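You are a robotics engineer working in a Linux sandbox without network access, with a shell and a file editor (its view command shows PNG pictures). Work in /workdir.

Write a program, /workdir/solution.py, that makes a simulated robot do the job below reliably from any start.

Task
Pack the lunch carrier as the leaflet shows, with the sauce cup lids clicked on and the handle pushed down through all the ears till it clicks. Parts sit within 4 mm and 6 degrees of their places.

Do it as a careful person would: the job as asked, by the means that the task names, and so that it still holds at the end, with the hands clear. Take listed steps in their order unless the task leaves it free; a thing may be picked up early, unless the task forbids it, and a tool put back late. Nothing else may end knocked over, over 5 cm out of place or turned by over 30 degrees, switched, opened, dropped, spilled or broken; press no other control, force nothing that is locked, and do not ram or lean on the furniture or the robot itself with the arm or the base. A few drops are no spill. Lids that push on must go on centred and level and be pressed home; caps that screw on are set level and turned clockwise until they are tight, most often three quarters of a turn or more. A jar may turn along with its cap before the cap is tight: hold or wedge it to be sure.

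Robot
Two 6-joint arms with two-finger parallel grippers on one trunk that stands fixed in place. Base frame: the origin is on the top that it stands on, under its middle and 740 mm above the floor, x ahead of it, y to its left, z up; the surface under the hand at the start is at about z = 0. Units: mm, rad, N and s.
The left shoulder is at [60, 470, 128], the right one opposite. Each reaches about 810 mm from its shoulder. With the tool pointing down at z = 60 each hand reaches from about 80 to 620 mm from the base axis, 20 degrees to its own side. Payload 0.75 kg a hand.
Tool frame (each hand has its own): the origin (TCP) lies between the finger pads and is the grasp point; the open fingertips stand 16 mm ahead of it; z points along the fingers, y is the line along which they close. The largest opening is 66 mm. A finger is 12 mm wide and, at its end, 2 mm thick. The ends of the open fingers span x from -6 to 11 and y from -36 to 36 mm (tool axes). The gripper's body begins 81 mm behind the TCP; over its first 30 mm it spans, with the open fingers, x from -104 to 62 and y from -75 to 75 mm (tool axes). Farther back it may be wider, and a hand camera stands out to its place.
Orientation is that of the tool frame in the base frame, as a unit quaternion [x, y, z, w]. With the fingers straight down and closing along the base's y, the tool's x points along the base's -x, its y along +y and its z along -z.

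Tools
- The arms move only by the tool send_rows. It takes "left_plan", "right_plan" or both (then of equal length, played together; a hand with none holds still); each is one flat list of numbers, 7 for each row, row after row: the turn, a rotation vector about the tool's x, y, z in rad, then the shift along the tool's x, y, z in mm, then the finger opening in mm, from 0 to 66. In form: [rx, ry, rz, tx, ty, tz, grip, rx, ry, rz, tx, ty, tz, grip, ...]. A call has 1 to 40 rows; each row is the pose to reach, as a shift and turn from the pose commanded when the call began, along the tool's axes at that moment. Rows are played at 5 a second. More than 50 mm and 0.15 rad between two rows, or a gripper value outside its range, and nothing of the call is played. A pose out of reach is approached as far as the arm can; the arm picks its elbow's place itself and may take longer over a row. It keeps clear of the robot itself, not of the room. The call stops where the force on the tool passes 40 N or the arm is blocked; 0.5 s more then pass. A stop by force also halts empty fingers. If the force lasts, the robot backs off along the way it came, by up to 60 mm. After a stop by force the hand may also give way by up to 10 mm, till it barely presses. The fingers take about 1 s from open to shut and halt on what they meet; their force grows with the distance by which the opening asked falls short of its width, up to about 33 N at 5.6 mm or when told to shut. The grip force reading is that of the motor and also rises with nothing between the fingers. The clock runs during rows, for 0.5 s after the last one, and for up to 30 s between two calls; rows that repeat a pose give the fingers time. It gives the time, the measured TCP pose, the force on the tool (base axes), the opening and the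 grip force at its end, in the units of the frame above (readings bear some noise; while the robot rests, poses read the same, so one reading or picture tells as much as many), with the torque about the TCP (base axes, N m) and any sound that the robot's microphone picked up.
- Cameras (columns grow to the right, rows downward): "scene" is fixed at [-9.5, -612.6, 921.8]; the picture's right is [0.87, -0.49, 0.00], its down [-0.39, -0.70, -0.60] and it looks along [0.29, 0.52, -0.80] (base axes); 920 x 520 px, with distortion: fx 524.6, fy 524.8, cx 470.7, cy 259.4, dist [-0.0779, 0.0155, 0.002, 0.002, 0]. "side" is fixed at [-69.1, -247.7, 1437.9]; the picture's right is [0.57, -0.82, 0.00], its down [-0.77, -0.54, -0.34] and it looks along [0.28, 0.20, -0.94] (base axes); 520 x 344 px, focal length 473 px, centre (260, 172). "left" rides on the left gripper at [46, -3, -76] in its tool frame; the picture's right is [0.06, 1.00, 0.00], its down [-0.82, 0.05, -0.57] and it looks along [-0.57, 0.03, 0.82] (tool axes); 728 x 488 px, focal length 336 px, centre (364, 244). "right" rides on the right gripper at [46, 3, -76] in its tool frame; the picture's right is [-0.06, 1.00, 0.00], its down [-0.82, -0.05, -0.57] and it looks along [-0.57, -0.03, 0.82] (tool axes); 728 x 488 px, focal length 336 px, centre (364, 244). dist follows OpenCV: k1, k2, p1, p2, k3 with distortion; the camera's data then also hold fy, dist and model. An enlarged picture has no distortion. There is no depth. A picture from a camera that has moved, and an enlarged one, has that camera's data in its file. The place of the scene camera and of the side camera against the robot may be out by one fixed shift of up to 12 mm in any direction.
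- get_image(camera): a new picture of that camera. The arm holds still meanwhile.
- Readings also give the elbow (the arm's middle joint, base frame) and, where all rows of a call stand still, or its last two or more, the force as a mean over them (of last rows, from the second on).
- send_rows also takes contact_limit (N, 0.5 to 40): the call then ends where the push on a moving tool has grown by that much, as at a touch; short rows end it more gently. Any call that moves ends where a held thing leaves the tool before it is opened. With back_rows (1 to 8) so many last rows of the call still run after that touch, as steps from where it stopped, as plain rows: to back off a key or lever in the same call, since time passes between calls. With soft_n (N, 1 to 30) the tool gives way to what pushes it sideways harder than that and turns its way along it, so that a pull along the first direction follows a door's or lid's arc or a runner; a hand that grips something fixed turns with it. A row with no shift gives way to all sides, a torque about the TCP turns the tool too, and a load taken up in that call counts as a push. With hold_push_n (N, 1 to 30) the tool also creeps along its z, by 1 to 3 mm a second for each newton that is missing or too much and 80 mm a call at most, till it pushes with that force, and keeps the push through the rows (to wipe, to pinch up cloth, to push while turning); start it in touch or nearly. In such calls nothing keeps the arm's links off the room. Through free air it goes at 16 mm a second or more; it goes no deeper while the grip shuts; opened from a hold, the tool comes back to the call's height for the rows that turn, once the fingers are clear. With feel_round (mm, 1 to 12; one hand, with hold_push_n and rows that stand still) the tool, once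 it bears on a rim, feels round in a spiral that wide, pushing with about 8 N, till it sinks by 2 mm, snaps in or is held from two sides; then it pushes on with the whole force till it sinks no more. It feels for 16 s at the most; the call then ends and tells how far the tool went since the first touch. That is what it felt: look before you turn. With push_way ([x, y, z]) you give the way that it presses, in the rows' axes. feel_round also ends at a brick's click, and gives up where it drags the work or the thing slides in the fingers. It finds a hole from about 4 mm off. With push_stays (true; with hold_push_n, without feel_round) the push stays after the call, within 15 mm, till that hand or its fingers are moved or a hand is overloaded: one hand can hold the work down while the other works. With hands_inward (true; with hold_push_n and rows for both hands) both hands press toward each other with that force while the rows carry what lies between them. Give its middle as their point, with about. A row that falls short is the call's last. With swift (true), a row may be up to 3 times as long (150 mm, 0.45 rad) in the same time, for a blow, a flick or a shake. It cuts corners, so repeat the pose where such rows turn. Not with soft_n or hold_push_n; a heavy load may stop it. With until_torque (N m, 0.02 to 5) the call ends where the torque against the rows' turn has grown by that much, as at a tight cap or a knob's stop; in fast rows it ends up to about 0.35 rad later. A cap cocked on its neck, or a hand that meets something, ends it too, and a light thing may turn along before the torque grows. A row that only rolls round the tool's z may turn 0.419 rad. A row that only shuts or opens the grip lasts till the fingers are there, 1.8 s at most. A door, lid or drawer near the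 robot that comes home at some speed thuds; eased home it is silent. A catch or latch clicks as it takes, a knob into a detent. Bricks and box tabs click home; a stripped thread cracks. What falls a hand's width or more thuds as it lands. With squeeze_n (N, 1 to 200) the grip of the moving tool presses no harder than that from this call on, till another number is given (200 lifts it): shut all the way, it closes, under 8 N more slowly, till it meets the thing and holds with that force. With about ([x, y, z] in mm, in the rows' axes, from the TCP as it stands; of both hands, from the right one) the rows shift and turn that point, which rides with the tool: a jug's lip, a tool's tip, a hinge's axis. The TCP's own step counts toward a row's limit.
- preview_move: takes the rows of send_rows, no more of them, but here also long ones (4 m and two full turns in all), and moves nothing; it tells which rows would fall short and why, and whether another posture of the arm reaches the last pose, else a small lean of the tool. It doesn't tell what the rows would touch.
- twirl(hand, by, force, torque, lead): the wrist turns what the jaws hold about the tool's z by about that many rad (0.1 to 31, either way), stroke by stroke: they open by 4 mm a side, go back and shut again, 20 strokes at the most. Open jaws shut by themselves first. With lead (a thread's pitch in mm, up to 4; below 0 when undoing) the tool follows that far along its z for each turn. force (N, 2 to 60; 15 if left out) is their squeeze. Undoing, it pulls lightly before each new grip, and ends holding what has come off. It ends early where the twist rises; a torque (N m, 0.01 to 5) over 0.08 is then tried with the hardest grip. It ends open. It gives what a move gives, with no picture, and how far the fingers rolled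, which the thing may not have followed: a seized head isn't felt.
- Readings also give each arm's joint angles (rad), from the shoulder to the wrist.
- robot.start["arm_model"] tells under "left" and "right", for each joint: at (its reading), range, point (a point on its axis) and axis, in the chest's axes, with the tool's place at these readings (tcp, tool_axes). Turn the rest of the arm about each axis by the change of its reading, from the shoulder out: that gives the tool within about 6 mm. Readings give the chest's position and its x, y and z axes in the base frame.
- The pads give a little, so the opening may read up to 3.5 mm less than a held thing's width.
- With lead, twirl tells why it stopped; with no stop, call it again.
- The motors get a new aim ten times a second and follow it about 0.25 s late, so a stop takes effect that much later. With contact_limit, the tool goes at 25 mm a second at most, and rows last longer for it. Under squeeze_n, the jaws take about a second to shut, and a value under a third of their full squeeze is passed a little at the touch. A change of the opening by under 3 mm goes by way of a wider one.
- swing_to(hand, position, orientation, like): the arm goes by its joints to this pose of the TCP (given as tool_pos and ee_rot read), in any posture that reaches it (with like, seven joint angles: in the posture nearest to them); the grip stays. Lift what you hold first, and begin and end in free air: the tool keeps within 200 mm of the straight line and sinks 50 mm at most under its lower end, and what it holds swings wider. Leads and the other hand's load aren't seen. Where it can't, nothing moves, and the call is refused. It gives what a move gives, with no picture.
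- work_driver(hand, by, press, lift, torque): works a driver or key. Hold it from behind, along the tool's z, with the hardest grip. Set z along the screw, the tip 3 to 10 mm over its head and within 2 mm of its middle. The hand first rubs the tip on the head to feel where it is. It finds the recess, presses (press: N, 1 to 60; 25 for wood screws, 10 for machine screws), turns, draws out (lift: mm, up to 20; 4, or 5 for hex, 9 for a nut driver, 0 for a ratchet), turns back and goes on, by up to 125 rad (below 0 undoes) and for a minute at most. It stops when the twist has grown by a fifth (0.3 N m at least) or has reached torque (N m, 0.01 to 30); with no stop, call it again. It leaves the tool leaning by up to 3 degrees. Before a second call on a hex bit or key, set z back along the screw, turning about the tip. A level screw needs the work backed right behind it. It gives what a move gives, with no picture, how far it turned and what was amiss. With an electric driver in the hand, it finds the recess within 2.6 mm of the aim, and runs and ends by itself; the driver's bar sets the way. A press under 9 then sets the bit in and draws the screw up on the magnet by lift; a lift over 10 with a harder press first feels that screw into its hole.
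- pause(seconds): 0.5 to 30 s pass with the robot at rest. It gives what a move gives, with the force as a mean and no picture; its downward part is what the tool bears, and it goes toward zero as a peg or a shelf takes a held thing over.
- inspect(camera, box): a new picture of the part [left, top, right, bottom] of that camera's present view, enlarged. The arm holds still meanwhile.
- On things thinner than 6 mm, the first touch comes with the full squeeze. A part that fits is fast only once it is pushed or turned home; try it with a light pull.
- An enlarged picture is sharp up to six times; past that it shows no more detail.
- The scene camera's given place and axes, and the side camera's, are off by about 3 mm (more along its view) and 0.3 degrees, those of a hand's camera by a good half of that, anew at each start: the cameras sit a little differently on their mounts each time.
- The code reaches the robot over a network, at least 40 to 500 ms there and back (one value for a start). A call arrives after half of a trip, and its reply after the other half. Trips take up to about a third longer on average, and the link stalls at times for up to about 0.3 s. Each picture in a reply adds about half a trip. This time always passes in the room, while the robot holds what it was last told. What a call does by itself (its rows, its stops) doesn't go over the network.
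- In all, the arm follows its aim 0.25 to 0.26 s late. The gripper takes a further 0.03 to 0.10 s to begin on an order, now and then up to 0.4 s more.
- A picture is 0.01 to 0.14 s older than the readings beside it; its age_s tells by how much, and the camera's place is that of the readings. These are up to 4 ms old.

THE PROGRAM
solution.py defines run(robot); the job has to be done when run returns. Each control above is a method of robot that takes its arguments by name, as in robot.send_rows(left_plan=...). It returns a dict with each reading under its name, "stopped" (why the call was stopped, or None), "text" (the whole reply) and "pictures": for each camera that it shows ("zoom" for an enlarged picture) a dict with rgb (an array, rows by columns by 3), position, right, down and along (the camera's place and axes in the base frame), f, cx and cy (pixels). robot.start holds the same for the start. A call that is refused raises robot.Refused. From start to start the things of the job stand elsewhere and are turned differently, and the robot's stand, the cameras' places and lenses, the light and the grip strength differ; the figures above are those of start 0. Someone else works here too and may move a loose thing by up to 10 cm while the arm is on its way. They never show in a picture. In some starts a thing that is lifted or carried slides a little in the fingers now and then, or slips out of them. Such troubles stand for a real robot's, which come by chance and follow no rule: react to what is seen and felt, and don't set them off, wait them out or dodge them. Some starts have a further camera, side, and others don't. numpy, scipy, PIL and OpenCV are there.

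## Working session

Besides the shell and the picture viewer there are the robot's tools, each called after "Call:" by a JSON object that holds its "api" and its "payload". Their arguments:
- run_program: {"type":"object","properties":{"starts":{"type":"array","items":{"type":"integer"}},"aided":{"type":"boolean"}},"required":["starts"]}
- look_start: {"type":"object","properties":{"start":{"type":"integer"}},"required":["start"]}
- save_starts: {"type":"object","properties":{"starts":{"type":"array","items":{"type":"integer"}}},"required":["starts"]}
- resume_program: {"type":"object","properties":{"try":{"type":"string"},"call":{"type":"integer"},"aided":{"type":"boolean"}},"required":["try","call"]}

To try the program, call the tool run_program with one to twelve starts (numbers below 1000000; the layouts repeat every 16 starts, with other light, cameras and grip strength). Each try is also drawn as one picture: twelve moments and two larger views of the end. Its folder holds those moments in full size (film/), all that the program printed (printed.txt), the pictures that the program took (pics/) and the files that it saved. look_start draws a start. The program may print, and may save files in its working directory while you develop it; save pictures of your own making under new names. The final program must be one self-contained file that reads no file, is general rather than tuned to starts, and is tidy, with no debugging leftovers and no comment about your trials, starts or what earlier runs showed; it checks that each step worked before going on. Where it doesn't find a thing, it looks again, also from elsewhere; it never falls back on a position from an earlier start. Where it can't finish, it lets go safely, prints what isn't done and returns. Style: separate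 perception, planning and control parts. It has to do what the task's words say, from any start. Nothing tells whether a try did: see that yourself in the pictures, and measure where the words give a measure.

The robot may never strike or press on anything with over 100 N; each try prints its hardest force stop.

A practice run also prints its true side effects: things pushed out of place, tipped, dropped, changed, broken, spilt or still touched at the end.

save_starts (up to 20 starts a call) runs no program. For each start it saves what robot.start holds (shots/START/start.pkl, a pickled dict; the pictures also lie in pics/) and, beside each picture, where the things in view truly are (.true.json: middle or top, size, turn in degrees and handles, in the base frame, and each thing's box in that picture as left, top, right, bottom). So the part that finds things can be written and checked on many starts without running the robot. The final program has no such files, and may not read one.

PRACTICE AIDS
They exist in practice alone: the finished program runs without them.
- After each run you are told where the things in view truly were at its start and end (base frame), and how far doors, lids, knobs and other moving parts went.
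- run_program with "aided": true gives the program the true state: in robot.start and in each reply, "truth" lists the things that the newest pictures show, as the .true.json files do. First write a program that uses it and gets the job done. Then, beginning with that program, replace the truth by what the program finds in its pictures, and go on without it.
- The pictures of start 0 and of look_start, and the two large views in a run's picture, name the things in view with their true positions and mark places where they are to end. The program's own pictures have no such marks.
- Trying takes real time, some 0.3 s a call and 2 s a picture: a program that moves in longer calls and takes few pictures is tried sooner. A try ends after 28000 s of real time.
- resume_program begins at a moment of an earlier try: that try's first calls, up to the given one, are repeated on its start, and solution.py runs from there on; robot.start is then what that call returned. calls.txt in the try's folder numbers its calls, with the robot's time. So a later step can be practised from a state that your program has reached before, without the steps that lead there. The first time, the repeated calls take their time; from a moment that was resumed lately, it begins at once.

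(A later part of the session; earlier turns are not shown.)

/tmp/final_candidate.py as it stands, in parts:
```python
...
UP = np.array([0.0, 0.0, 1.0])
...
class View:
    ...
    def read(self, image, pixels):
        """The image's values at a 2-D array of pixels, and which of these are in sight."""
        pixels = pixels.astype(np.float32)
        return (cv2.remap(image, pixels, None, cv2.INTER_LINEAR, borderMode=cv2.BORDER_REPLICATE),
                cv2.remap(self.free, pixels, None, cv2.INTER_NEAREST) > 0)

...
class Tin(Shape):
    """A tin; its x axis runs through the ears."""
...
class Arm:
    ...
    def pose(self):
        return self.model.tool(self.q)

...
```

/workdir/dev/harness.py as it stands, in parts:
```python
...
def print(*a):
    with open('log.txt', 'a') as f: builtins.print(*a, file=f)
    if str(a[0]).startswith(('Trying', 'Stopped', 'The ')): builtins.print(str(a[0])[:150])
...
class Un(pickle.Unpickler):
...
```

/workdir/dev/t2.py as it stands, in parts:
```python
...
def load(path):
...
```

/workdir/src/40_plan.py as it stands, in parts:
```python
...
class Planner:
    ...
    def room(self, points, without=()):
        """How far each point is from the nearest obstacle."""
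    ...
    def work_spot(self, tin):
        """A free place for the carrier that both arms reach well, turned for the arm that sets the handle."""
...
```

```bash
cd /workdir && wc -l src/*.py && cat src/60_job.py
```

```text
    15 src/00_head.py
    11 src/05_sizes.py
   241 src/10_geometry.py
   242 src/20_table.py
   532 src/30_parts.py
   244 src/35_scene.py
   282 src/40_plan.py
   222 src/50_control.py
   367 src/60_job.py
  2156 total
# ======================================================================================
# The job
# ======================================================================================

class Job:
    """Packs the carrier part by part, and repeats what did not work."""

    MOST_TROUBLES = 14

    def __init__(self, robot):
        self.robot = robot
        self.arms = left, right = Arm(robot, "left"), Arm(robot, "right")
        left.partner, right.partner = right, left
        self.scene = Scene()
        self.planner = Planner(self.scene, self.arms)
        self.whole_scene = View(robot.start["pictures"]["scene"])
        self.table = None
        self.troubles, self.troubled = 0, False

    def work(self):
        while self.scene.to_do() or self.troubled:
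            self.advance()
        self.stand_clear()

    def advance(self):
        """Takes the next step."""
        try:
            if self.troubled:
                self.recover()
                self.troubled = False
            elif self.scene.missing():
                self.survey()
            else:
                self.pack(self.scene.to_do()[0])
        except (Trouble, self.robot.Refused) as trouble:
            self.troubles, self.troubled = self.troubles + 1, True
            if self.troubles > self.MOST_TROUBLES:
                raise
            print(f"Trying again: {trouble}")

    def recover(self):
        """Frees the hands, and looks at the carrier if a hand was near it; the handle is kept for another try."""
        for arm in self.arms:
            self.check_hold(arm)
            if arm.held and self.scene.to_do() == [arm.held] and not self.scene.missing():
                continue
            self.free_hand(arm)
            if self.scene.top.packed and gap(arm.pose, self.scene.top.pose) < 130:
                self.look_over_work(arm)

    def stand_clear(self):
        for action in (self.check_hold, self.free_hand, self.stand_by):
            for arm in self.arms:
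                try:
                    action(arm)
                except (Trouble, self.robot.Refused) as trouble:
                    print(f"The {arm.side} hand may not be clear: {trouble}")

    # Looking

    def scene_view(self, points):
        view = View(self.robot.inspect(camera="scene", box=self.whole_scene.box_around(points))["pictures"]["zoom"])
        if self.table:
            view.pose, view.wood = self.table.camera, self.table.wood
        for body in (rod(*MAST), *self.arms[0].limbs, *self.arms[1].limbs):
            view.hide(body)
        return view

    def survey(self):
        """Looks over the whole table, each time from other places."""
        views = [self.scene_view([(x, y + side, 0) for x in (30, 600) for side in (-150, 150)])
                 for y in (-420, -140, 140, 420)]
        if self.table is None:
            self.table = Table(views)
            self.whole_scene.pose = self.table.camera
        views += [arm.look(self.table) for arm in self.arms]
        for poses in self.planner.survey_poses():
            follow({arm: self.planner.route(arm, pose) for arm, pose in zip(self.arms, poses)}, pace=1.5)
            views += [arm.look(self.table) for arm in self.arms]
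        self.scene.survey(views)
        if self.scene.missing() and self.scene.top.packed:
            self.look_over_work(self.arms[self.troubles % 2])
        if self.scene.missing():
            raise Trouble("not to be seen: " + ", ".join(part.name for part in self.scene.missing()))

    def look_at_work(self, arm):
        """Pictures of the carrier from the working hand and from the other one.

        They tell how a held part sits in the hand, and are given with that part blanked out."""
        part = arm.held
        around = self.scene.work_level @ rod(10 * UP, 65 * UP, 85)
        if part:
            around = np.vstack([around, arm.pose @ part.grip @ (1.15 * part.shape.hull())])
        views = [arm.look(self.table), arm.partner.look_closely(around)]
        views[1].hide_fingers(arm.pose, arm.width)
        if part:
            telling = views[1:] if part is self.scene.handle else views
            if not part.refit_grip([view.within(arm.pose) for view in part.sight(telling)]) and part.tries < 2:
                raise Trouble(f"the {part.name} is not to be seen in the hand")
            for view in views:
                view.hide(arm.pose @ part.grip @ part.shape.hull())
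        return views

    def look_over_work(self, arm):
        """Checks the carrier with an empty hand."""
        self.stand_by(arm.partner)
        if self.scene.handle.packed:
            self.scene.check_handle(self.look_at_work(arm)[1:])
        else:
            self.travel(arm, self.planner.over_work(arm))
            self.scene.check_carrier(self.look_at_work(arm))

    def examine(self, arm, roll):
        """Looks at a fallen roll from above and from both sides, to tell how it lies."""
        roll.upset, views = None, []
        self.planner.face(arm, roll)
        for pose in (*self.planner.slant_overlooks(arm, roll), self.planner.overlook(arm, roll)):
            self.travel(arm, pose)
            arm.look(self.table)
            views.append(arm.look_closely(roll.pose @ (1.4 * roll.shape.hull())))
        if not roll.refit_side(views):
            roll.pose = None
            raise Trouble(f"the {roll.name} is not to be seen")

    def measure_handle(self, arm):
        """Has the other hand look at the held handle and the carrier from three sides."""
        handle, views = arm.held, []
        around = np.vstack([arm.pose @ handle.grip @ (1.1 * handle.shape.hull()),
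                            self.scene.lid.pose @ self.scene.lid.shape.hull()])
        for pose in self.planner.side_lookouts(arm.partner):
            self.travel(arm.partner, pose)
            arm.partner.look(self.table)
            views.append(arm.partner.look_closely(np.vstack([around, around - 15 * UP])))
            views[-1].hide_fingers(arm.pose, arm.width)
        handle.find_legs([view.within(arm.pose) for view in views])
        self.scene.follow_carrier(views)

    # Moving

    def travel(self, arm, goal):
        follow({arm: self.planner.route(arm, goal)}, pace=0.9 if arm.held else 1.7)

    def stand_by(self, arm):
        """Takes the hand out of the way, to where it watches the work."""
        lookout = self.planner.lookout(arm)
        if self.table and np.linalg.norm(arm.miss(lookout, (-100, 0, 0))) > 30:
            self.travel(arm, lookout)
            arm.look(self.table)

    def approach(self, arm, part):
        """Brings the hand close over the part, following it if it has been moved."""
        grasp = grasp_of(part)
        for _ in range(4):
            self.planner.face(arm, part)
            before = part.pose
            part.tried_grasps.append(before @ grasp.tool(part.lean))
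            self.travel(arm, self.planner.overlook(arm, part))
            views = [arm.look(self.table)]
            self.scene.find(part, views)
            if gap(before, part.pose) < 10 and abs(wrap(before.yaw - part.pose.yaw)) < 0.2:
                close = (part.pose @ grasp.tool(part.lean)).backed(part.shape.height - grasp.tips[2] + 25)
                if not self.planner.is_clear(arm, close, [part], room=18):
                    arm.grip(max(grasp.opening(part.lean), 36))
                arm.go(close, pace=1.7)
                views.append(arm.look(self.table))
                if part.refit(views[1:], least=0.3) and part.refit(views, least=0.3):
                    return
        raise Trouble(f"the {part.name} does not stay where it is seen")

    def take_hold(self, part):
        """Closes the nearer hand on the part."""
        arm = part.arm = self.planner.arm_for(part)
        self.stand_by(arm.partner)
        if part.fell and isinstance(part.shape, Roll) and not part.packed:
            self.examine(arm, part)
        self.approach(arm, part)
        grasp, goal = grasp_of(part), self.planner.grasp_pose(part)
        arm.grip(grasp.opening(part.lean))
        arm.settle(goal.backed(part.shape.height - grasp.tips[2] + 5), 1.0 if arm.opening < grasp.width + 10 else 2.0)
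        arm.go(goal)
        for _ in range(3):
            if 1.5 < abs(arm.miss(goal)[2]) < 6:
                arm.go(goal.backed(9), goal)
        if arm.miss(goal)[2] >= 6:
            raise Trouble(f"the fingers do not get round the {part.name}")
        arm.grip(0.0, grasp.squeeze)
        if not grasp.fits(arm.width):
            raise Trouble(f"the fingers did not close on the {part.name}")
        part.tried_grasps.clear()
        if type(part.shape) is Roll and not part.lean and arm.width < grasp.width - 1.5:
            part.fell = True
            raise Trouble(f"the {part.name} does not lie flat")
        seen, part.grip = arm.pose.inv @ part.pose, grasp.tool(part.lean).inv
        part.grip.p[::2] = seen.p[::2]
        arm.held, arm.load, arm.heard = part, grasp.weight, ""

    def carry(self, arm, height):
        """Carries the held part over its place, turned as it suits the arm."""
        if arm.aside(arm.goal) < 25:
            arm.go(arm.pose.raised(height - arm.miss(arm.goal)[2]), arm.goal.raised(height))
        else:
            arm.go(arm.pose.raised(75 if arm.held is self.scene.handle else 55))
            self.planner.turn_seat(arm, height)
            self.travel(arm, arm.goal.raised(height))

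    def bring(self, arm, height):
        """Carries the held part over its place, and makes sure that all is ready for it."""
        part = arm.held
        self.carry(arm, height)
        part.clicked |= part.shape.clicks and arm.heard_click
        views = self.look_at_work(arm)
        if part.base:
            self.scene.follow_carrier(views)
            if part.base.cover is part and not part.clicked:
                self.scene.find(part.base, views)
        else:
            self.scene.refresh([arm.partner.look(self.table), views[0]])
        if self.scene.to_do()[0] is not part or not part.base and not self.planner.is_free(part.place):
            part.packed = part.clicked
            raise Trouble(f"the place of the {part.name} is not ready")
        part.packed = True

    def home_in(self, arm, height, within):
        """Holds the part close over its place, till a fresh look agrees."""
        for slack in (0.4, 0.6, 1.0, 1.5):
            arm.settle(arm.goal.raised(height), within)
            self.look_at_work(arm)
            if arm.aside(arm.goal) < within + slack:
                return
        raise Trouble(f"the {arm.held.name} does not come over its place")

    def press_home(self, arm, most):
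        """Presses the held part down, no harder than it takes to click; tells whether it did."""
        part, pressed = arm.held, 0
        while not arm.heard_click and pressed < most:
            arm.press(4, part.grip.p)
            pressed += 4
        if pressed:
            arm.press(-pressed, part.grip.p)
        part.clicked |= arm.heard_click
        return part.clicked

    def let_go(self, arm):
        part, pose, opening = arm.held, arm.pose @ arm.held.grip, arm.width + grasp_of(arm.held).release
        level = part.place.p[2] if part.packed else part.shape.foot
        part.pose = Pose.flat(np.r_[pose.p[:2], level], pose.yaw)
        part.grip = part.upset = arm.held = None
        arm.withdraw(opening)

    def check_hold(self, arm):
        """Notes what has become of the held part after a step was broken off."""
        part = arm.held
        if part:
            part.clicked |= part.shape.clicks and arm.heard_click
            if arm.heard_slip or not grasp_of(part).fits(arm.width):
                part.grip = part.upset = arm.held = None
                part.pose, part.fell = part.place if part.packed else None, True

    def free_hand(self, arm):
        """Sets down what the hand still holds, and takes the fingers out of the way."""
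        part = arm.held
        if part:
            if not part.packed:
                part.pose = self.planner.resting_place(arm)
                self.travel(arm, (part.pose @ part.grip.inv).raised(65))
                arm.settle((part.pose @ part.grip.inv).raised(48), 1.5)
            arm.lower((part.place if part.packed else part.pose) @ part.grip.inv)
            self.let_go(arm)
        elif arm.opening < OPEN or self.planner.clearance(arm, arm.q, OPEN) < 10:
            arm.withdraw(max(arm.opening, arm.width + 6), self.planner.way_back(arm))

    # The steps

    def pack(self, part):
        """Packs one part; one that is upset or stands too cramped is first set down elsewhere."""
        if part is self.scene.tins[0]:
            part.seat = self.planner.work_spot(part)
        if not part.grip:
            self.take_hold(part)
        if part.lean or part.upset:
            part.arm.go(part.arm.pose.backed(30))
            return self.free_hand(part.arm)
        part.tries += 1
        ways = {Cup: self.put_in, Roll: self.put_in, CupLid: self.click_on, Handle: self.push_in}
        ways.get(type(part.shapes[0]), self.stack)(part.arm)
        self.let_go(part.arm)
        self.look_over_work(part.arm)

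    def stack(self, arm):
        part = arm.held
        self.bring(arm, 35 if part is self.scene.lid else 60)
        self.home_in(arm, 10, 1.0 if part.base else 4.0)
        arm.sink_to(arm.goal.raised(-3))

    def put_in(self, arm):
        """Sets a part into a tin, or lets it go just above the floor where the fingers have no room."""
        part = arm.held
        self.bring(arm, 65)
        arm.settle(arm.goal.raised(48), 2.0)
        tips = (part.tin.pose.inv @ arm.goal @ (0, 0, TIP))[2]
        height = 0.0 if part.shape.round else Tin.DIVIDER - 5 - tips
        self.home_in(arm, height + 9, 1.0)
        arm.sink_to(arm.goal.raised(height))

    def click_on(self, arm):
        """Presses a lid on its cup; then shifts both to the cup's place if they have strayed."""
        lid = arm.held
        for force in (12, 16, 20, 24):
            if not lid.clicked:
                self.bring(arm, 55)
            if lid.clicked:
                return self.put_in(arm)
            arm.settle(arm.goal.raised(26), 2.0)
            self.home_in(arm, 12, 0.8)
            arm.sink_to(arm.goal.raised(-1))
            if self.press_home(arm, force if arm.miss(arm.goal)[2] < 5 else 0):
                break
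        else:
            lid.packed = False
            raise Trouble(f"the {lid.name} does not click")
        for _ in range(3):
            if arm.aside(arm.goal) > 1.6:
                arm.settle(arm.goal.raised(7), 0.9)
                arm.sink_to(arm.goal.raised(0.5))

    def push_in(self, arm):
        """Leads the handle's legs down through the ears, tin by tin, till they click."""
        handle = arm.held
        first, *others = [tin.pose.p[2] + Tin.EAR - handle.place.p[2] for tin in reversed(self.scene.tins)]
        if not handle.clicked:
            self.carry(arm, first + 28)
            self.measure_handle(arm)
            self.home_in(arm, first + 17, 0.9)
            if not self.passes(arm, first):
                arm.go(arm.pose.raised(25))
                raise Trouble(f"the {handle.name} does not go into the ears")
            handle.packed = True
            for height in others:
                self.thread(arm, height)
            arm.go(arm.goal, free=False)
        if not self.press_home(arm, 28):
            raise Trouble(f"the {handle.name} does not click")

    def passes(self, arm, height):
        """Lowers the handle's tips; tells whether they pass the ears at this height above its place."""
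        arm.sink_to(arm.goal.raised(height - 10))
        return arm.miss(arm.goal)[2] < height - 6

    def thread(self, arm, height):
        """Gets the handle's tips through a lower pair of ears, trying to both sides."""
        for attempt, shift in enumerate((0, 1, -1, 2, -2)):
            goal = arm.held.place @ Pose((shift, 0, height)) @ arm.held.grip.inv
            arm.go(*([goal.raised(24)] if attempt else []), goal.raised(13), free=False)
            if self.passes(arm, height):
                return
        raise Trouble("the handle does not go through the ears")


def run(robot):
    job = Job(robot)
    try:
        job.work()
    except Exception as trouble:
        job.stand_clear()
        print(f"Stopped: {trouble}. Not done: " + ", ".join(part.name for part in job.scene.to_do()) + ".")
    for part in job.scene.doubtful():
        print(f"The {part.name} may not sit right.")
```

```bash
cd /workdir && cat src/40_plan.py
```

```text
# ======================================================================================
# Planning
# ======================================================================================

class Grasp:
    """How a kind of part is held: the tool's pose in the part's frame, and the fingers' figures.

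    A lean is a pair of turns about the fingertips, round the tool's x and y. An upset part is taken
    with one of the leans and is the right way up, or falls so, at the lean called righting."""

    PAD_MIDDLE = 2.5
    SOME = (0, -0.25, 0.25, -0.47, 0.47)

    def __init__(self, tips, width, opening, weight, release=7.0, squeeze=200.0, leans=((0,), SOME), righting=None):
        self.tips, self.width, self.widest, self.weight = np.array(tips, float), width, opening, weight
        self.release, self.squeeze, self.righting = release, squeeze, righting
        self.leans = [(x, y) for x in leans[0] for y in leans[1]]

    def tool(self, lean=None):
        x, y = lean or self.leans[0]
        return pointing(self.tips, 0.0) @ Pose(R=rot((x, 0, 0)) @ rot((0, y, 0))) @ Pose((-self.PAD_MIDDLE, 0, -TIP))

    def opening(self, lean=None):
        """How far the fingers open for it; a hand that leans otherwise than usual is short of room."""
        return self.width + 6 if lean else self.widest

    def fits(self, width):
        """Whether fingers that halt at this width hold the part."""
        return max(self.width - 6, 0.5) < width < self.width + 3


def grasp_of(part):
    shape, cramped = part.upset or part.shapes[0], part.packed
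    if isinstance(shape, LyingCup):
        return Grasp((-2, 0, 15), 43, 62, 0.4, 18, 12, (Grasp.SOME, (0.55, 0.25, 0)), righting=(0, -1.0))
    if isinstance(shape, UpturnedCup):
        return Grasp((-4, 0, 11), 43, 62, 0.4, 6, 12, ((0,), (0.55,)), righting=(0, -1.0))
    if isinstance(shape, RollOnEdge):
        return Grasp((0, 0, 16.5), 30, 37, 0.3, 4, 12, ((0.75, *Grasp.SOME), Grasp.SOME), righting=(-0.8, 0))
    if isinstance(shape, RollOnBevel):
        return Grasp((0, 0, 14), 30, 40, 0.3, 4, 12, (Grasp.SOME, Grasp.SOME), righting=(shape.rolled, 0))
    if isinstance(shape, Tin) and shape.divided:
        return Grasp((0, 0, 26), 2, 10, 2.0, 8) if cramped else Grasp((0, 0, 22), 2, 20, 2.0, 14)
    if isinstance(shape, Tin):
        return Grasp((0, Tin.RIM, 33), 3, 18, 2.5, 12)
    if isinstance(shape, Cup):
        return Grasp((0, 0, 22), 43, 52 if cramped else 62, 0.4, squeeze=7)
    if isinstance(shape, CupLid):
        return Grasp((0, 0, 4.5), 50, 58 if cramped else 66, 0.1)
    if isinstance(shape, Roll) and cramped:
        return Grasp((0, 0, 16.5), 28, 34, 0.3, 4, 7)
    if isinstance(shape, Roll):
        return Grasp((0, 0, 12.5), 30, 42, 0.3, 4, 12, (Grasp.SOME, Grasp.SOME))
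    if isinstance(shape, TinLid):
        return Grasp((0, 0, 19), 24, 50, 1.0, 20)
    lean = 0.6 * part.arm.outward
    return Grasp((0, 13 * np.sin(lean), shape.level - 13 * np.cos(lean)), 18, 50, 1.2, 25, leans=((-lean,), (0,)))


def hand_points(opening):
    """Points on the gripper's body and fingers in the tool frame."""
    rails = max(44 + opening / 2, 62)
    widths = {-106: 30, -78: 30, -50: 45, -26: rails, 0: rails, 28: rails, 45: 45, 65: 20}
    body = [(x, y, z) for x, half in widths.items() for y in np.linspace(-half, half, 6) for z in (-78, -110, -145)]
    return np.vstack([body, *finger_points(opening)])


class Planner:
    """Chooses grasps, places and ways that keep the arms clear of everything."""

    ENOUGH, PADDING, TOUCH = 25.0, 4.0, 1000.0
    RAIL_ENDS = np.array([(x, y, -78.0) for x in (-27, 27) for y in (-77, 77)])
    # Poses of the left hand, mirrored for the right: place, heading of the camera, lean and its heading.
    SURVEY = [((300, 330, 280), 90, 0, 0), ((340, 300, 290), 0, 12, 0), ((130, 240, 290), 0, 12, 90),
              ((280, 165, 290), -90, 0, 0), ((380, 150, 290), -165, 22, -45)]
    SURVEY_SHIFTS = [(0, 0, 0), (30, 60, -35), (-25, 110, -20)]

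    def __init__(self, scene, arms):
        self.scene, self.arms, self.surveys = scene, arms, 0
        feet = [(*arm.chain.shoulder[:2], top, radius) for arm in arms for top, radius in ((18, 115), (170, 82))]
        self.fixed = np.array([(0, 0, 2000, MAST[2]), (0, 0, 90, 55), *feet], float)

    def room(self, points, without=()):
        """How far each point is from the nearest obstacle."""
        columns = np.vstack([self.fixed, self.scene.columns(without)])
        beside = np.linalg.norm(points[:, None, :2] - columns[:, :2], axis=-1) - columns[:, 3]
        room = np.maximum(beside, points[:, 2:] - columns[:, 2]).min(1)
        if self.scene.leaflet:
            x, y, z = (self.scene.leaflet.inv @ points).T
            room = np.minimum(room, np.max([abs(y) - 240, z - 270, 0.45 * z - 0.89 * x], 0))
        return room

    def clearance(self, arm, q, opening, without=(), floor=-np.inf):
        """The least room round the hand, the forearm and what the hand holds, also toward the arm's shoulder."""
        tool, (elbow, wrist) = arm.model.tool(q), arm.chain.frames(q)[1][[2, 4]]
        points = tool @ np.vstack([hand_points(opening)]
                                  + ([arm.held.grip @ arm.held.shape.hull()] if arm.held else []))
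        return min(self.room(points, without).min(), points[:, 2].min() - floor,
                   np.linalg.norm(arm.chain.tool(q) @ self.RAIL_ENDS - arm.chain.shoulder, axis=1).min() - 112,
                   self.room(np.linspace(wrist, elbow, 8)[:5], without).min() - 40)

    def is_clear(self, arm, pose, without=(), room=ENOUGH):
        """Whether the arm reaches the pose and has room there with its fingers wide open."""
        q = arm.model.joints(pose)
        return q is not None and self.clearance(arm, q, OPEN, without) > room

    def way_back(self, arm):
        """How far the hand has to draw back before it may open wide."""
        return next((way for way in (45, 75, 105) if self.is_clear(arm, arm.pose.backed(way), room=10)), 45)

    def merit(self, arm, pose, opening, without=()):
        """How safely the arm takes a pose; far below zero if it would touch something."""
        q = arm.model.joints(pose)
        if q is None:
            return -np.inf
        room = self.clearance(arm, q, opening, without)
        return (min(room, 35) - self.TOUCH * (room < -self.PADDING) - 2 * abs(q[5])
                - 100 * max(0.3 - arm.chain.margin(q), 0) - 50 * (arm.model.joints(pose.raised(75)) is None))

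    def face(self, arm, part):
        """Turns the part's frame, as far as its symmetry allows, to where it is best gripped.

        The part is given a lean only where the hand does not get at it in the usual way."""
        part.lean = None
        if part.packed:
            return
        grasp = grasp_of(part)
        frames = [part.pose.turned(turn) for turn in part.shape.like_turns()]

        def way(frame, lean):
            tool = frame @ grasp.tool(lean)
            failures = sum(np.linalg.norm(tool.twist_to(other) * (1, 1, 1, 60, 60, 60)) < 12
                           for other in part.tried_grasps)
            unusual = np.linalg.norm(grasp.tool().twist_to(grasp.tool(lean))[3:])
            return self.merit(arm, tool, grasp.opening(lean), [part]) - 100 * unusual - 10 * failures ** 2, frame, lean

        ways = [way(frame, None) for frame in frames]
        if max(merit for merit, _, _ in ways) < -self.TOUCH / 2 or len(part.tried_grasps) > 1:
            ways += [way(frame, lean) for frame in frames for lean in grasp.leans[1:]]
        merit, part.pose, part.lean = max(ways, key=lambda way: way[0])
        if merit < -self.TOUCH / 2:
            part.pose = None
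            raise Trouble(f"the {arm.side} hand does not get at the {part.name}")

    @staticmethod
    def grasp_pose(part):
        """The tool's pose for the grasp. In a tin both fingers keep to the roll's side of the divider."""
        pose = part.pose
        if isinstance(part.shape, PackedRoll):
            across = (part.tin.pose.inv @ pose.p)[1]
            pose = Pose(pose.p + part.tin.pose.R[:, 1] * np.sign(across) * max(24.5 - abs(across), 0), pose.R)
        return pose @ grasp_of(part).tool(part.lean)

    def turn_seat(self, arm, height):
        """Turns the held part's place, as far as its symmetry allows, to where the arm reaches it best."""
        part = arm.held
        turns = np.radians(np.arange(0, 360, 30 if part is self.scene.lid else 180))
        poses = [part.place.turned(turn).raised(height) @ part.grip.inv for turn in turns]
        part.seat = part.seat.turned(turns[np.argmax([self.merit(arm, pose, arm.width) for pose in poses])])

    def arm_for(self, part):
        if part.packed:
            return part.arm
        return min(self.arms, key=lambda arm: np.hypot(*(part.pose.p - arm.chain.shoulder)[:2]))

    def survey_poses(self):
        """Poses for both hands from which they see the table, other ones at each call."""
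        shift = self.SURVEY_SHIFTS[self.surveys % len(self.SURVEY_SHIFTS)]
        self.surveys += 1
        return [[pointing(np.add(place, shift) * (1, arm.outward, 1),
                          *np.radians(angles) * (arm.outward, 1, arm.outward))
                 for arm in self.arms] for place, *angles in self.SURVEY]

    def over_work(self, arm):
        """A pose from which the hand's camera sees into the carrier."""
        over = pointing(self.scene.work_level.p, arm.pose.yaw + np.pi) @ Pose((20, 0, 0))
        return next((pose for pose in map(over.raised, range(190, 90, -15))
                     if arm.model.joints(pose) is not None), arm.pose)

    def overlook(self, arm, part):
        """A pose above the grasp from which the hand's camera sees the whole part."""
        grasp = part.pose @ grasp_of(part).tool(part.lean)
        over = Pose(np.r_[part.pose.p[:2], grasp.p[2]], grasp.R) @ Pose((0.35 * part.shape.radius, 0, 0))
        poses = map(over.raised if part is self.scene.handle else over.backed,
                    np.arange(45 + 2 * part.shape.radius, 40, -15.0))
        return next((pose for pose in poses if arm.model.joints(pose) is not None), grasp.raised(50))

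    def slant_overlooks(self, arm, part):
        """Poses from which the hand's camera sees the part from both its sides, as far as there is room."""
        over, poses = part.pose.inv @ self.overlook(arm, part), []
        for side in (-1, 1):
            tried = [part.pose @ Pose(R=rot((side * slant, 0, 0))) @ over for slant in (0.5, 0.4, 0.3)]
            poses += [pose for pose in tried if self.is_clear(arm, pose)][:1]
        return poses

    def lookout(self, arm):
        """A pose out of the other arm's way from which the hand's camera sees the work."""
        place = self.scene.work_level.p * (1, 1, 0.8) + (10, 345 * arm.outward, 255)
        return pointing(place, -arm.outward * np.pi / 2, 0.26)

    def side_lookouts(self, arm):
        """Poses from which the hand's camera sees the handle over the carrier; the last faces its broad side."""
        carrier, poses = self.scene.tins[0].pose, {}
        for turn in np.arange(-0.45, 1.0, 0.1):
            side = carrier.yaw + np.pi / 2 * np.sign(arm.outward * np.cos(carrier.yaw)) + arm.outward * turn
            pose = pointing(carrier.p + 320 * heading(side) + 320 * UP, side + np.pi, 0.5)
            if self.is_clear(arm, pose.raised(15)) and turn < min(poses, default=1) + 1.2:
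                poses[turn] = pose
        if not poses:
            raise Trouble(f"the {arm.side} hand finds no view of the handle")
        return [poses[turn] for turn in (max(poses), min(poses), min(poses, key=lambda turn: abs(turn - 0.17)))]

    def is_free(self, spot):
        return self.room(spot.p[None] - 99 * UP)[0] > Tin.radius + 10

    def work_spot(self, tin):
        """A free place for the carrier that both arms reach well, turned for the arm that sets the handle."""
        places = level_grid((150, 340, -110, 90), 0, 5.0).reshape(-1, 3)
        setter = self.arm_for(self.scene.handle)
        cost = 4 * np.maximum(Tin.radius + 45 - self.room(places + 5 * UP - 99 * UP, [tin]), 0)
        cost += (0.1 * np.linalg.norm(places - tin.pose.p, axis=1)
                 + 2 * np.maximum(200 - np.linalg.norm(places, axis=1), 0))
        for arm in self.arms:
            far = np.linalg.norm((places - arm.chain.shoulder)[:, :2], axis=1)
            cost += 0.05 * np.maximum(far - 480, 0) ** 2
        place = places[cost.argmin()]
        return Pose.flat(place, np.arctan2(*(place - setter.chain.shoulder)[1::-1]) - np.pi / 2)

    def resting_place(self, arm):
        """A pose on the table at which to let go of the held part, so that it can be taken in the usual way."""
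        part, grasp, attitude = arm.held, grasp_of(arm.held), Pose()
        if not part.upset and not part.lean and part.pose.p[2] < part.shape.foot + 5:
            return part.pose
        if part.upset:
            attitude = grasp.tool(grasp.righting) @ part.grip
            attitude = attitude.raised(2.5 - (attitude @ part.shape.BODY)[:, 2].min())

        def merit(frame):
            tools = (pointing(grasp.tips + TIP * UP, 0.0), attitude @ part.grip.inv)
            return min(self.merit(arm, frame @ tool, OPEN) for tool in tools)

        places = self.scene.bare[self.room(self.scene.bare - 99 * UP) > part.shape.radius + 30]
        for place in sorted(places, key=lambda place: np.linalg.norm(place - part.pose.p)):
            frame = max((Pose.flat(place, part.pose.yaw + turn) for turn in np.arange(0, 6.2, 0.785)), key=merit)
            if merit(frame) > 20:
                return frame @ attitude
        return part.pose

    def route(self, arm, goal):
        """Legs of joint angles that lead to the goal: up and in, across, then out and down."""
        end = arm.model.joints(goal)
        if end is None:
            raise Trouble(f"the {arm.side} arm does not reach that far")
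        start, opening = arm.pose, max(arm.width, arm.opening)
        enough = min([self.ENOUGH] + [self.clearance(arm, q, opening, floor=0) - 3 for q in (arm.q, end)])

        def drawn_in(pose, height, reach):
            out = (pose.p - arm.chain.shoulder) * (1, 1, 0)
            nearer = Pose(pose.p - unit(out) * max(np.linalg.norm(out) - reach, 0), pose.R)
            return nearer.raised(max(height - pose.p[2], 0))

        def length(stops):
            return np.linalg.norm(np.diff([pose.p for pose in (start, *stops, goal)], axis=0), axis=1).sum()

        lowest, best = min(start.p[2], goal.p[2]), (-np.inf, None)
        ways = [(drawn_in(start, height, reach), drawn_in(goal, height, reach))
                for height in np.arange(lowest, max(lowest, 380) + 1, 35) for reach in (999, 430, 340, 250)]
        for first, second in sorted(ways, key=length):
            if arm.model.joints(first) is None or arm.model.joints(second) is None:
                continue
            up, down = arm.line(first), arm.line(second, end)[::-1] + [end]
            across = list(np.linspace(up[-1], down[0], 3 + int(abs((down[0] - up[-1]) * (20, 20, 15, 8, 8, 5)).max())))
            room = min(self.clearance(arm, q, opening, floor=0) for q in up + across + down)
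            if room > best[0]:
                best = room, [up, across, down]
            if room >= enough:
                break
        if best[0] < min(enough, 5):
            raise Trouble(f"the {arm.side} arm finds no clear way")
        return best[1]
```

```bash
cd /workdir && cat src/35_scene.py; cat dev/t34.py; cat dev/x4.py; ls runs/035_start35 | head -30
```

```text
def find_leaflet(views):
    """The middle of the leaflet's foot, with x pointing away from the robot, or None."""
    chart = Map(views, (480, 700, -550, 550), 0.0, 4.0)
    pale, (x, y), best = chart.tone("pale"), chart.offsets(210), (0.35, None)
    for turn in np.radians(np.arange(-24, 25, 3)):
        beyond = np.where(abs(y * np.cos(turn) - x * np.sin(turn)) < 205, x * np.cos(turn) + y * np.sin(turn), 99)
        score = chart.mean(pale, abs(beyond - 12) < 12, 0.8) - chart.mean(pale, abs(beyond + 12) < 12, 0.5)
        if score.max() > best[0]:
            best = score.max(), Pose.flat(chart.grid.reshape(-1, 3)[score.argmax()], turn)
    return best[1]


def find_bare_places(views):
    """Points well within the work area with no dish or other pale thing round them."""
    chart = Map(views, np.add(WORK_AREA, (130, -130, 130, -130)), 0.0, 4.0)
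    bare = (chart.ring(chart.tone("pale"), 0, 45) < 0.15) & (chart.ring(chart.seen, 0, 45, 1.0) > 0.9)
    return chart.grid[::3, ::3][bare[::3, ::3]].astype(float)


class Part:
    """A thing of the job: where it belongs, and where it stands or how it sits in a hand.

    It is packed from when it enters the carrier, even if it is still held.
    After a fall it may be upset, which is the shape that it then shows."""

    def __init__(self, name, shape, base=None, seat=(0, 0, 0), turn=0.0, packed_shape=None, tin=None):
        self.name, self.shapes = name, (shape, packed_shape or shape)
        self.base, self.seat, self.tin = base, Pose.flat(seat, turn), tin
        self.pose = self.grip = self.arm = self.cover = self.upset = None
        self.packed = self.clicked = self.askew = self.fell = False
        self.lean, self.tried_grasps, self.tries = None, [], 0

    @property
    def shape(self):
        return self.upset or self.shapes[self.packed]

    @property
    def place(self):
        """Where it belongs; a lid that has clicked takes its cup along to the cup's place."""
        if self.base is None:
            return self.seat
        return (self.base.place if self.clicked and self.tin else self.base.pose) @ self.seat

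    def sits(self, slack):
        """Whether it is in its place; a slack of 1 allows as much as the task does."""
        if self.cover and (self.cover.clicked or self.cover.packed and not self.cover.grip):
            return True
        if not self.packed or self.grip or self.askew or self.shape.clicks and not self.clicked:
            return False
        turn = 0.0 if self.shape.round else abs(wrap(self.pose.yaw - self.place.yaw, np.pi))
        return not self.base or (gap(self.pose, self.place) < 4 * slack
                                 and np.degrees(turn) < (6 if self.tin else 3) * slack)

    @property
    def done(self):
        given_up = self.tries >= 5 and self.packed and not self.grip and self.clicked == self.shape.clicks
        return given_up or self.sits(0.9 if self.tries >= 3 or self.cover and self.cover.tries else 0.7)

    def sight(self, views):
        return [view.into(self.tin) for view in views] if self.packed and self.tin else views

    def refit(self, views, guess=None, least=None):
        """Refines the pose of the standing part; tells how well the pictures show it there, 0 if not."""
        spread = (4, 4, 1e-3, 1e-4, 1e-4, 1e-4 if self.shape.round else 0.06)
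        guess = self.shape.rest(guess or self.pose, views)
        pose, share, covariance = self.shape.fit(guess, self.sight(views), spread)
        if share < (least or self.shape.enough) or covariance[0, 0] + covariance[1, 1] > 1.5 ** 2:
            return 0.0
        before = (self.pose or pose).yaw
        self.pose = Pose.flat(pose.p, before + (0 if self.shape.round else wrap(pose.yaw - before, np.pi)))
        return share

    def refit_side(self, views):
        """Notes which of its sides the part lies on, as the pictures show it best."""
        def share(upset):
            self.upset = upset
            return self.refit(views, guess)

        guess = self.pose
        return share(max((None, *UPSETS[type(self.shapes[0])]), key=share))

    def refit_grip(self, views):
        """Refines how the part sits in the hand, from pictures told in the tool's frame."""
        best, shape = (0.35, None), self.shapes[self.packed or isinstance(self.shape, Handle)]
        for doubt, reaches, cost in ((0.1, (1.5, 1.5), 0.0), (1, (5, 2.5, 1.5), 0.04), (3, (14, 8, 5, 2.5, 1.5), 0.12)):
            if best[0] < 0.9 - cost:
                grip, share, _ = fit_outline(shape, self.grip, views, np.multiply(doubt, shape.play_in_hand), reaches)
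                if share - cost > best[0]:
                    best = share - cost, grip
        self.grip = best[1] or self.grip
        return best[1] is not None

    def find_legs(self, views):
        """Finds how the whole handle sits in the hand, from pictures told in the tool's frame."""
        top, whole = self.shapes
        grip = fit_outline(top, self.grip, views, (4, 4, 4, 1e-3, 1e-3, 1e-3), (8, 4, 2))[0]
        grip, share, _ = fit_outline(whole, whole.swing(grip, views), views, (3, 3, 3, 0.03, 0.03, 0.03), (2.5, 1.5, 1))
        if share < 0.45:
            raise Trouble("the legs of the handle are not to be seen")
        self.grip = grip


class Scene:
    """All the parts, as the leaflet arranges them, and what else stands on the table."""

    def __init__(self):
        on_top = UP * Tin.PITCH
        teal = Part("teal tin", Tin("teal"), seat=(220, 0, 0))
        cream = Part("cream tin", Tin("pale"), teal, on_top)
        yellow = Part("yellow tin", Tin("yellow", divided=False), cream, on_top)
        cups = [Part("sauce cup", Cup(), teal, (0, y, Tin.FLOOR), np.pi / 2, PackedCup(), teal) for y in (28.3, -28.3)]
        for cup in cups:
            cup.cover = Part("sauce cup lid", CupLid(), cup, UP * CupLid.SEAT, tin=teal)
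        cup_lids = [cup.cover for cup in cups]
        rolls = [Part("spring roll", Roll(), cream, (0, y, Tin.FLOOR), 0.0, PackedRoll(), cream) for y in (24, -24)]
        self.lid = Part("tin lid", TinLid(), yellow, on_top)
        self.handle = Part("carrier handle", Handle(), yellow, UP * Handle.SEAT - 2 * on_top, 0.0, WholeHandle())
        self.tins = [teal, cream, yellow]
        self.in_order = [teal, *cups, *cup_lids, cream, *rolls, yellow, self.lid, self.handle]
        self.parts = [teal, yellow, cream, self.handle, self.lid, *cup_lids, *cups, *rolls]
        self.leaflet = self.holder = self.bare = None

    @property
    def top(self):
        """The highest tin of the carrier."""
        return self.tins[max(sum(tin.packed and not tin.grip for tin in self.tins) - 1, 0)]

    @property
    def crown(self):
        """The carrier's highest tin, or its lid once that is on."""
        return self.lid if self.lid.packed and not self.lid.grip else self.top

    @property
    def work_level(self):
        return self.top.pose if self.top.packed and not self.top.grip else self.top.seat

    def to_do(self):
        return [part for part in self.in_order[self.in_order.index(self.crown):] if not part.done]

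    def doubtful(self):
        return [part for part in self.in_order if part.packed and not part.sits(1.0)]

    def missing(self):
        return [part for part in self.parts if part.pose is None]

    def columns(self, without=()):
        """Upright cylinders round all that stands on the table, as rows of x, y, top and radius."""
        bodies = [(part.pose, part.shape.columns()) for part in self.parts
                  if part.pose and not part.grip and part not in without]
        if self.holder:
            bodies.append((self.holder, np.array([[x, y, 50, 21] for x in np.linspace(-75, 75, 9) for y in (-18, 18)])))
        return np.vstack([np.zeros((0, 4))] + [np.c_[pose @ rows[:, :3], rows[:, 3]] for pose, rows in bodies])

    def search(self, part, views, area=WORK_AREA):
        """Looks for the part in an area, leaving out the places of other parts."""
        shape, views = part.shape, part.sight(views)
        others = self.columns([other for other in self.parts
                               if other is part or part.packed and other.name != part.name])
        for _, pose in candidates(shape, views, area, part.pose.p[2] if part.packed else shape.foot):
            if (np.hypot(*(others[:, :2] - pose.p[:2]).T) < others[:, 3] + 8).any() and part is not self.handle:
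                continue
            if part.pose is None and part in self.tins and shape.likeness(pose, views) < 0.12:
                continue
            pose = shape.fit(pose, views, (5, 5, 0.1, 1e-4, 1e-4, 0.1), (8.0, 4.0))[0]
            share = part.refit(views, shape.turn(pose, views))
            if share:
                return share
        return 0.0

    def search_fallen(self, part, views):
        """Looks for the part in each of the ways in which it may lie upset."""
        found = [(0.0, None, None)]
        for upset in UPSETS.get(type(part.shapes[0]), ()):
            part.pose, part.upset = None, upset
            found.append((self.search(part, views), part.pose, upset))
        _, part.pose, part.upset = max(found, key=lambda one: one[0])

    def follow(self, part, views):
        """Finds the part again, at its place or as far off as somebody may have moved it."""
        (x, y), reach = part.pose.p[:2], 35 if part.packed and part.tin else 140
        area = (x - reach, x + reach, y - reach, y + reach)
        return part.refit(views) or not part.upset and self.search(part, views, area)

    def find(self, part, views):
        """Like follow, but a part that is not seen counts as missing."""
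        if not self.follow(part, views):
            if not any(other.base is part and other.packed for other in self.parts) and not part.clicked:
                part.pose, part.packed = None, False
            raise Trouble(f"the {part.name} is not to be seen")

    def refresh(self, views):
        for part in self.parts:
            if part.pose and not part.packed and not part.grip:
                self.follow(part, views)

    def survey(self, views):
        """Looks for all missing parts; the tins come first, and are then blanked out of the pictures."""
        self.leaflet = self.leaflet or find_leaflet(views[4:])
        self.bare = find_bare_places(views)
        self.refresh(views)
        for part in self.parts:
            if part.pose is None:
                part.upset = None
                if not self.search(part, views) and part.arm:
                    self.search_fallen(part, views)
            if part in self.tins and part.pose and not part.grip:
                for view in views:
                    view.hide(part.pose @ part.shape.hull(), border=1)
        if self.handle.pose and not self.handle.grip and not self.handle.packed:
            self.holder = self.handle.pose.raised(-Handle.foot)

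    def follow_carrier(self, views):
        """Finds the carrier again; all that sits in it has moved along."""
        crown = self.crown
        before = crown.pose
        self.find(crown, views)
        for part in self.in_order:
            if part.packed and not part.grip and part is not crown and (part.tin is crown or not crown.askew):
                part.pose = crown.pose @ before.inv @ part.pose

    def check_carrier(self, views):
        """Goes over the carrier and all that lies open in it, where a missing part may lie too."""
        for part in self.missing():
            if self.crown in (part.base, part.tin):
                part.pose, part.packed = part.place, True
                if not self.follow(part, views) or gap(part.pose, part.place) > 35:
                    part.pose, part.packed = None, False
        crown = self.crown
        pose = fit_outline(crown.shape, crown.pose, views, (3, 3, 3, 0.05, 0.05, 0.05), (8, 5, 2.5, 1.5))[0]
        crown.askew = bool(crown.base) and pose.tilt > 0.03 and pose.p[2] > crown.pose.p[2] + 0.7
        self.follow_carrier(views)
        for part in self.in_order:
            if part.packed and part.tin is crown and not (part.cover and part.cover.packed) and not crown.askew:
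                self.find(part, views)
                if part.clicked:
                    part.base.pose = part.pose @ part.seat.inv

    def check_handle(self, views):
        """Notes whether the handle stands at its full depth."""
        handle = self.handle
        pose, share, _ = fit_outline(handle.shape, handle.place, views, (2, 2, 3, 0.02, 0.02, 0.02))
        handle.pose, handle.askew = handle.place, share < 0.3 or pose.p[2] > handle.place.p[2] + 4


import sys, runpy, glob
src = ''.join(open(f).read() for f in sorted(glob.glob('src/*.py'))) + open('dev/harness.py').read()
exec(src); print = builtins.print
class R: Refused = KeyError
SPY = R()
for run, n, k in (('029_start53', int(sys.argv[1]), None), ('030_start55', int(sys.argv[2]), 7)):
    job, _ = Un(open('runs/%s/state%d.pkl' % (run, n), 'rb')).load()
    part = job.scene.to_do()[0] if k is None else job.scene.in_order[k]; pl = job.planner; arm = part.arm = pl.arm_for(part); part.tried_grasps.clear()
    pl.face(arm, part); g = grasp_of(part); tool = part.pose @ g.tool(part.lean); q = arm.model.joints(tool)
    print(part.name, part.pose.p, np.degrees(tool.yaw), part.lean, pl.clearance(arm, q, g.opening(part.lean), [part]), arm.chain.tool(q).inv @ arm.chain.shoulder, arm.model.x[18:21])
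# fixture: one roll put into the stacked cream tin again and again, with several release heights
VARIANTS = [(14.5, 9, 0.6), (15, 12, 0.6), (12.5, 5, 0), (14.5, 9, 0.6), (15, 12, 0.6), (12.5, -2, -6.5)]; V = [VARIANTS[0]]
_grasp_of = grasp_of
def grasp_of(part):
    g = _grasp_of(part)
    if type(part.shape) is Roll: g.tips[2] = V[0][0]
    return g
def put_in(self, arm):
    part = arm.held
    self.bring(arm, 65); arm.settle(arm.goal.raised(48), 2.0)
    tips = (part.tin.pose.inv @ arm.goal @ (0, 0, TIP))[2]; height = Tin.DIVIDER - V[0][1] - tips
    self.home_in(arm, max(height + 9, Tin.DIVIDER - tips), 1.0); arm.sink_to(arm.goal.raised(height)); self.rel = part.place.inv @ arm.pose @ part.grip
Job.put_in = put_in
_pack = Job.pack
def rel(job):
    T = SPY.truth; c = next(t for t in T if t['name'] == 'cream tin'); B = Pose.flat(c['centre'], np.radians(c['yaw'])); r = min((t for t in T if t['name'] == 'spring roll'), key=lambda t: np.linalg.norm(B.inv @ t['centre']))
    p = B.inv @ r['centre']; part = job.scene.in_order[6]; s = part.tin.pose.inv @ part.pose; t = part.tin.place.inv @ part.tin.pose
    return 'true %.1f %.1f %d %d seen %.1f %.1f %.1f tin %.1f %.1f %d' % (p[0], abs(p[1]) - 24, np.degrees(wrap(np.radians(r['yaw']) - B.yaw, np.pi)), r['tilt'], s.p[0], abs(s.p[1]) - 24, np.degrees(wrap(s.yaw, np.pi)), np.hypot(*t.p[:2]), np.degrees(wrap(t.yaw, np.pi)), c['tilt'])
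def pack(job, _):
    sc = job.scene; teal, cream, _ = sc.tins; part = sc.in_order[6]
    if not teal.packed: job.round = 0; job.first = int(teal.pose.p[0] * 100); return _pack(job, teal)
    if not cream.done:
        for p in sc.in_order[1:5]: p.skip = True
        return _pack(job, cream)
    if part.packed:
        print('OUT', rel(job)); job.take_hold(part); arm = part.arm; print('GOT', arm.width); arm.go(arm.pose.raised(70)); part.packed = False; part.tries = 0
        part.pose = job.home; job.free_hand(arm); return
    if job.round == 9: raise Enough
    if job.round == 0: job.home = part.pose
    V[0] = VARIANTS[(job.round + job.first) % 6]; side = 1 if job.first // 6 % 2 else -1; job.round += 1
    part.seat = Pose.flat((0, side * (24 + V[0][2]), Tin.FLOOR), 0); job.take_hold(part)
    if not part.lean and not part.upset: job.home = part.pose
    _pack(job, part)
    if part.packed: print('PUT', *V[0], side, 'rel %.1f %.1f %.1f' % tuple(job.rel.p), rel(job))
Job.pack = pack
_done = Part.done
Part.done = property(lambda s: getattr(s, 'skip', False) or _done.fget(s))
calls.txt
film
film.png
log.pkl
log.txt
pics
printed.txt
solution.py
state0.pkl
state107.pkl
state116.pkl
state133.pkl
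state142.pkl
state159.pkl
state168.pkl
state185.pkl
state194.pkl
state212.pkl
state221.pkl
state238.pkl
state247.pkl
state264.pkl
state273.pkl
state290.pkl
state299.pkl
state316.pkl
state325.pkl
state33.pkl
state342.pkl
state351.pkl
```

```bash
cd /workdir && cat > dev/t38.py <<'EOF'
import sys, glob
src = ''.join(open(f).read() for f in sorted(glob.glob('src/*.py'))) + open('dev/harness.py').read()
exec(src); print = builtins.print
class R: Refused = KeyError
SPY = R()
np.set_printoptions(precision=1, suppress=True)
for n in sys.argv[2:]:
    job, x = Un(open('runs/%s/state%s.pkl' % (sys.argv[1], n), 'rb')).load()
    sc, pl = job.scene, job.planner
    for p in sc.parts: print(p.name, p.pose.p if p.pose else None, np.degrees(p.pose.yaw).round() if p.pose else None)
    print('holder', sc.holder.p, 'leaflet', sc.leaflet.p if sc.leaflet else None)
    t = sc.tins[0]; s = pl.work_spot(t)
    print('seat', t.seat.p, 'spot', s.p, 'room', pl.room(s.p[None] - 99 * UP, [t]), Tin.radius)
EOF
python dev/t38.py 035_start35 33 55; head -c 3000 runs/035_start35/printed.txt; ls shots | head -30
```

```text
teal tin [285.1 -93.5   0. ] -90.0
yellow tin [429.   54.7   0.1] 90.0
cream tin [190.4 131.8  -0. ] -69.0
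carrier handle [ 438.3 -192.1    9.9] 98.0
tin lid [ 462.3 -392.5    0. ] -0.0
sauce cup lid [350.8 182.9  -0. ] -0.0
sauce cup lid [230.1 321.7  -0. ] -0.0
sauce cup [405.9 268.8   0. ] -0.0
sauce cup [324.3 277.    0. ] -0.0
spring roll [ 211.5 -390.5   -0. ] 5.0
spring roll [ 138.5 -101.2   -0. ] 33.0
holder [ 438.3 -192.1   -0.1] leaflet [542.  96.   0.]
seat [220.   0.   0.] spot [205. -10.   0.] room [72.1] 62.0
teal tin [284.9 -93.4   0. ] 90.0
yellow tin [429.7  54.3   0.1] 90.0
cream tin [190.6 131.5  -0. ] -69.0
carrier handle [ 438.3 -192.1    9.9] 98.0
tin lid [ 463.5 -389.1    0. ] -0.0
sauce cup lid [351.7 182.   -0. ] -0.0
sauce cup lid [230.2 322.5  -0. ] -0.0
sauce cup [405.7 268.9   0. ] -0.0
sauce cup [324.2 277.    0. ] -0.0
spring roll [ 211.5 -390.5   -0. ] 5.0
spring roll [ 138.5 -101.2   -0. ] 33.0
holder [ 438.3 -192.1   -0.1] leaflet [542.  96.   0.]
seat [205. -10.   0.] spot [200. -10.   0.] room [71.3] 62.0
Trying again: the place of the teal tin is not ready
Trying again: the place of the teal tin is not ready
Trying again: the place of the teal tin is not ready
Trying again: the place of the teal tin is not ready
Trying again: the place of the teal tin is not ready
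Trying again: the place of the teal tin is not ready
Trying again: the place of the teal tin is not ready
Trying again: the place of the teal tin is not ready
Trying again: the place of the teal tin is not ready
Trying again: the place of the teal tin is not ready
Trying again: the place of the teal tin is not ready
Trying again: the place of the teal tin is not ready
Trying again: the place of the teal tin is not ready
Trying again: the place of the teal tin is not ready
Stopped: stopped in row 10 (right hand): the held thing left the tool; the commanded pose is now the measured one. Not done: teal tin, sauce cup, sauc
sur 1 rec 1 rec 1 rec 1 rec 1 rec 1 rec 1 rec 1 rec 1 rec 1 rec 1 rec 1 rec 1 rec 1 rec 1 | calls 419 real 1140
0
1
10
1004
1005
1006
1007
11
12
13
14
15
16
17
18
19
2
20
21
22
23
24
25
26
27
3
37
4
41
43
```

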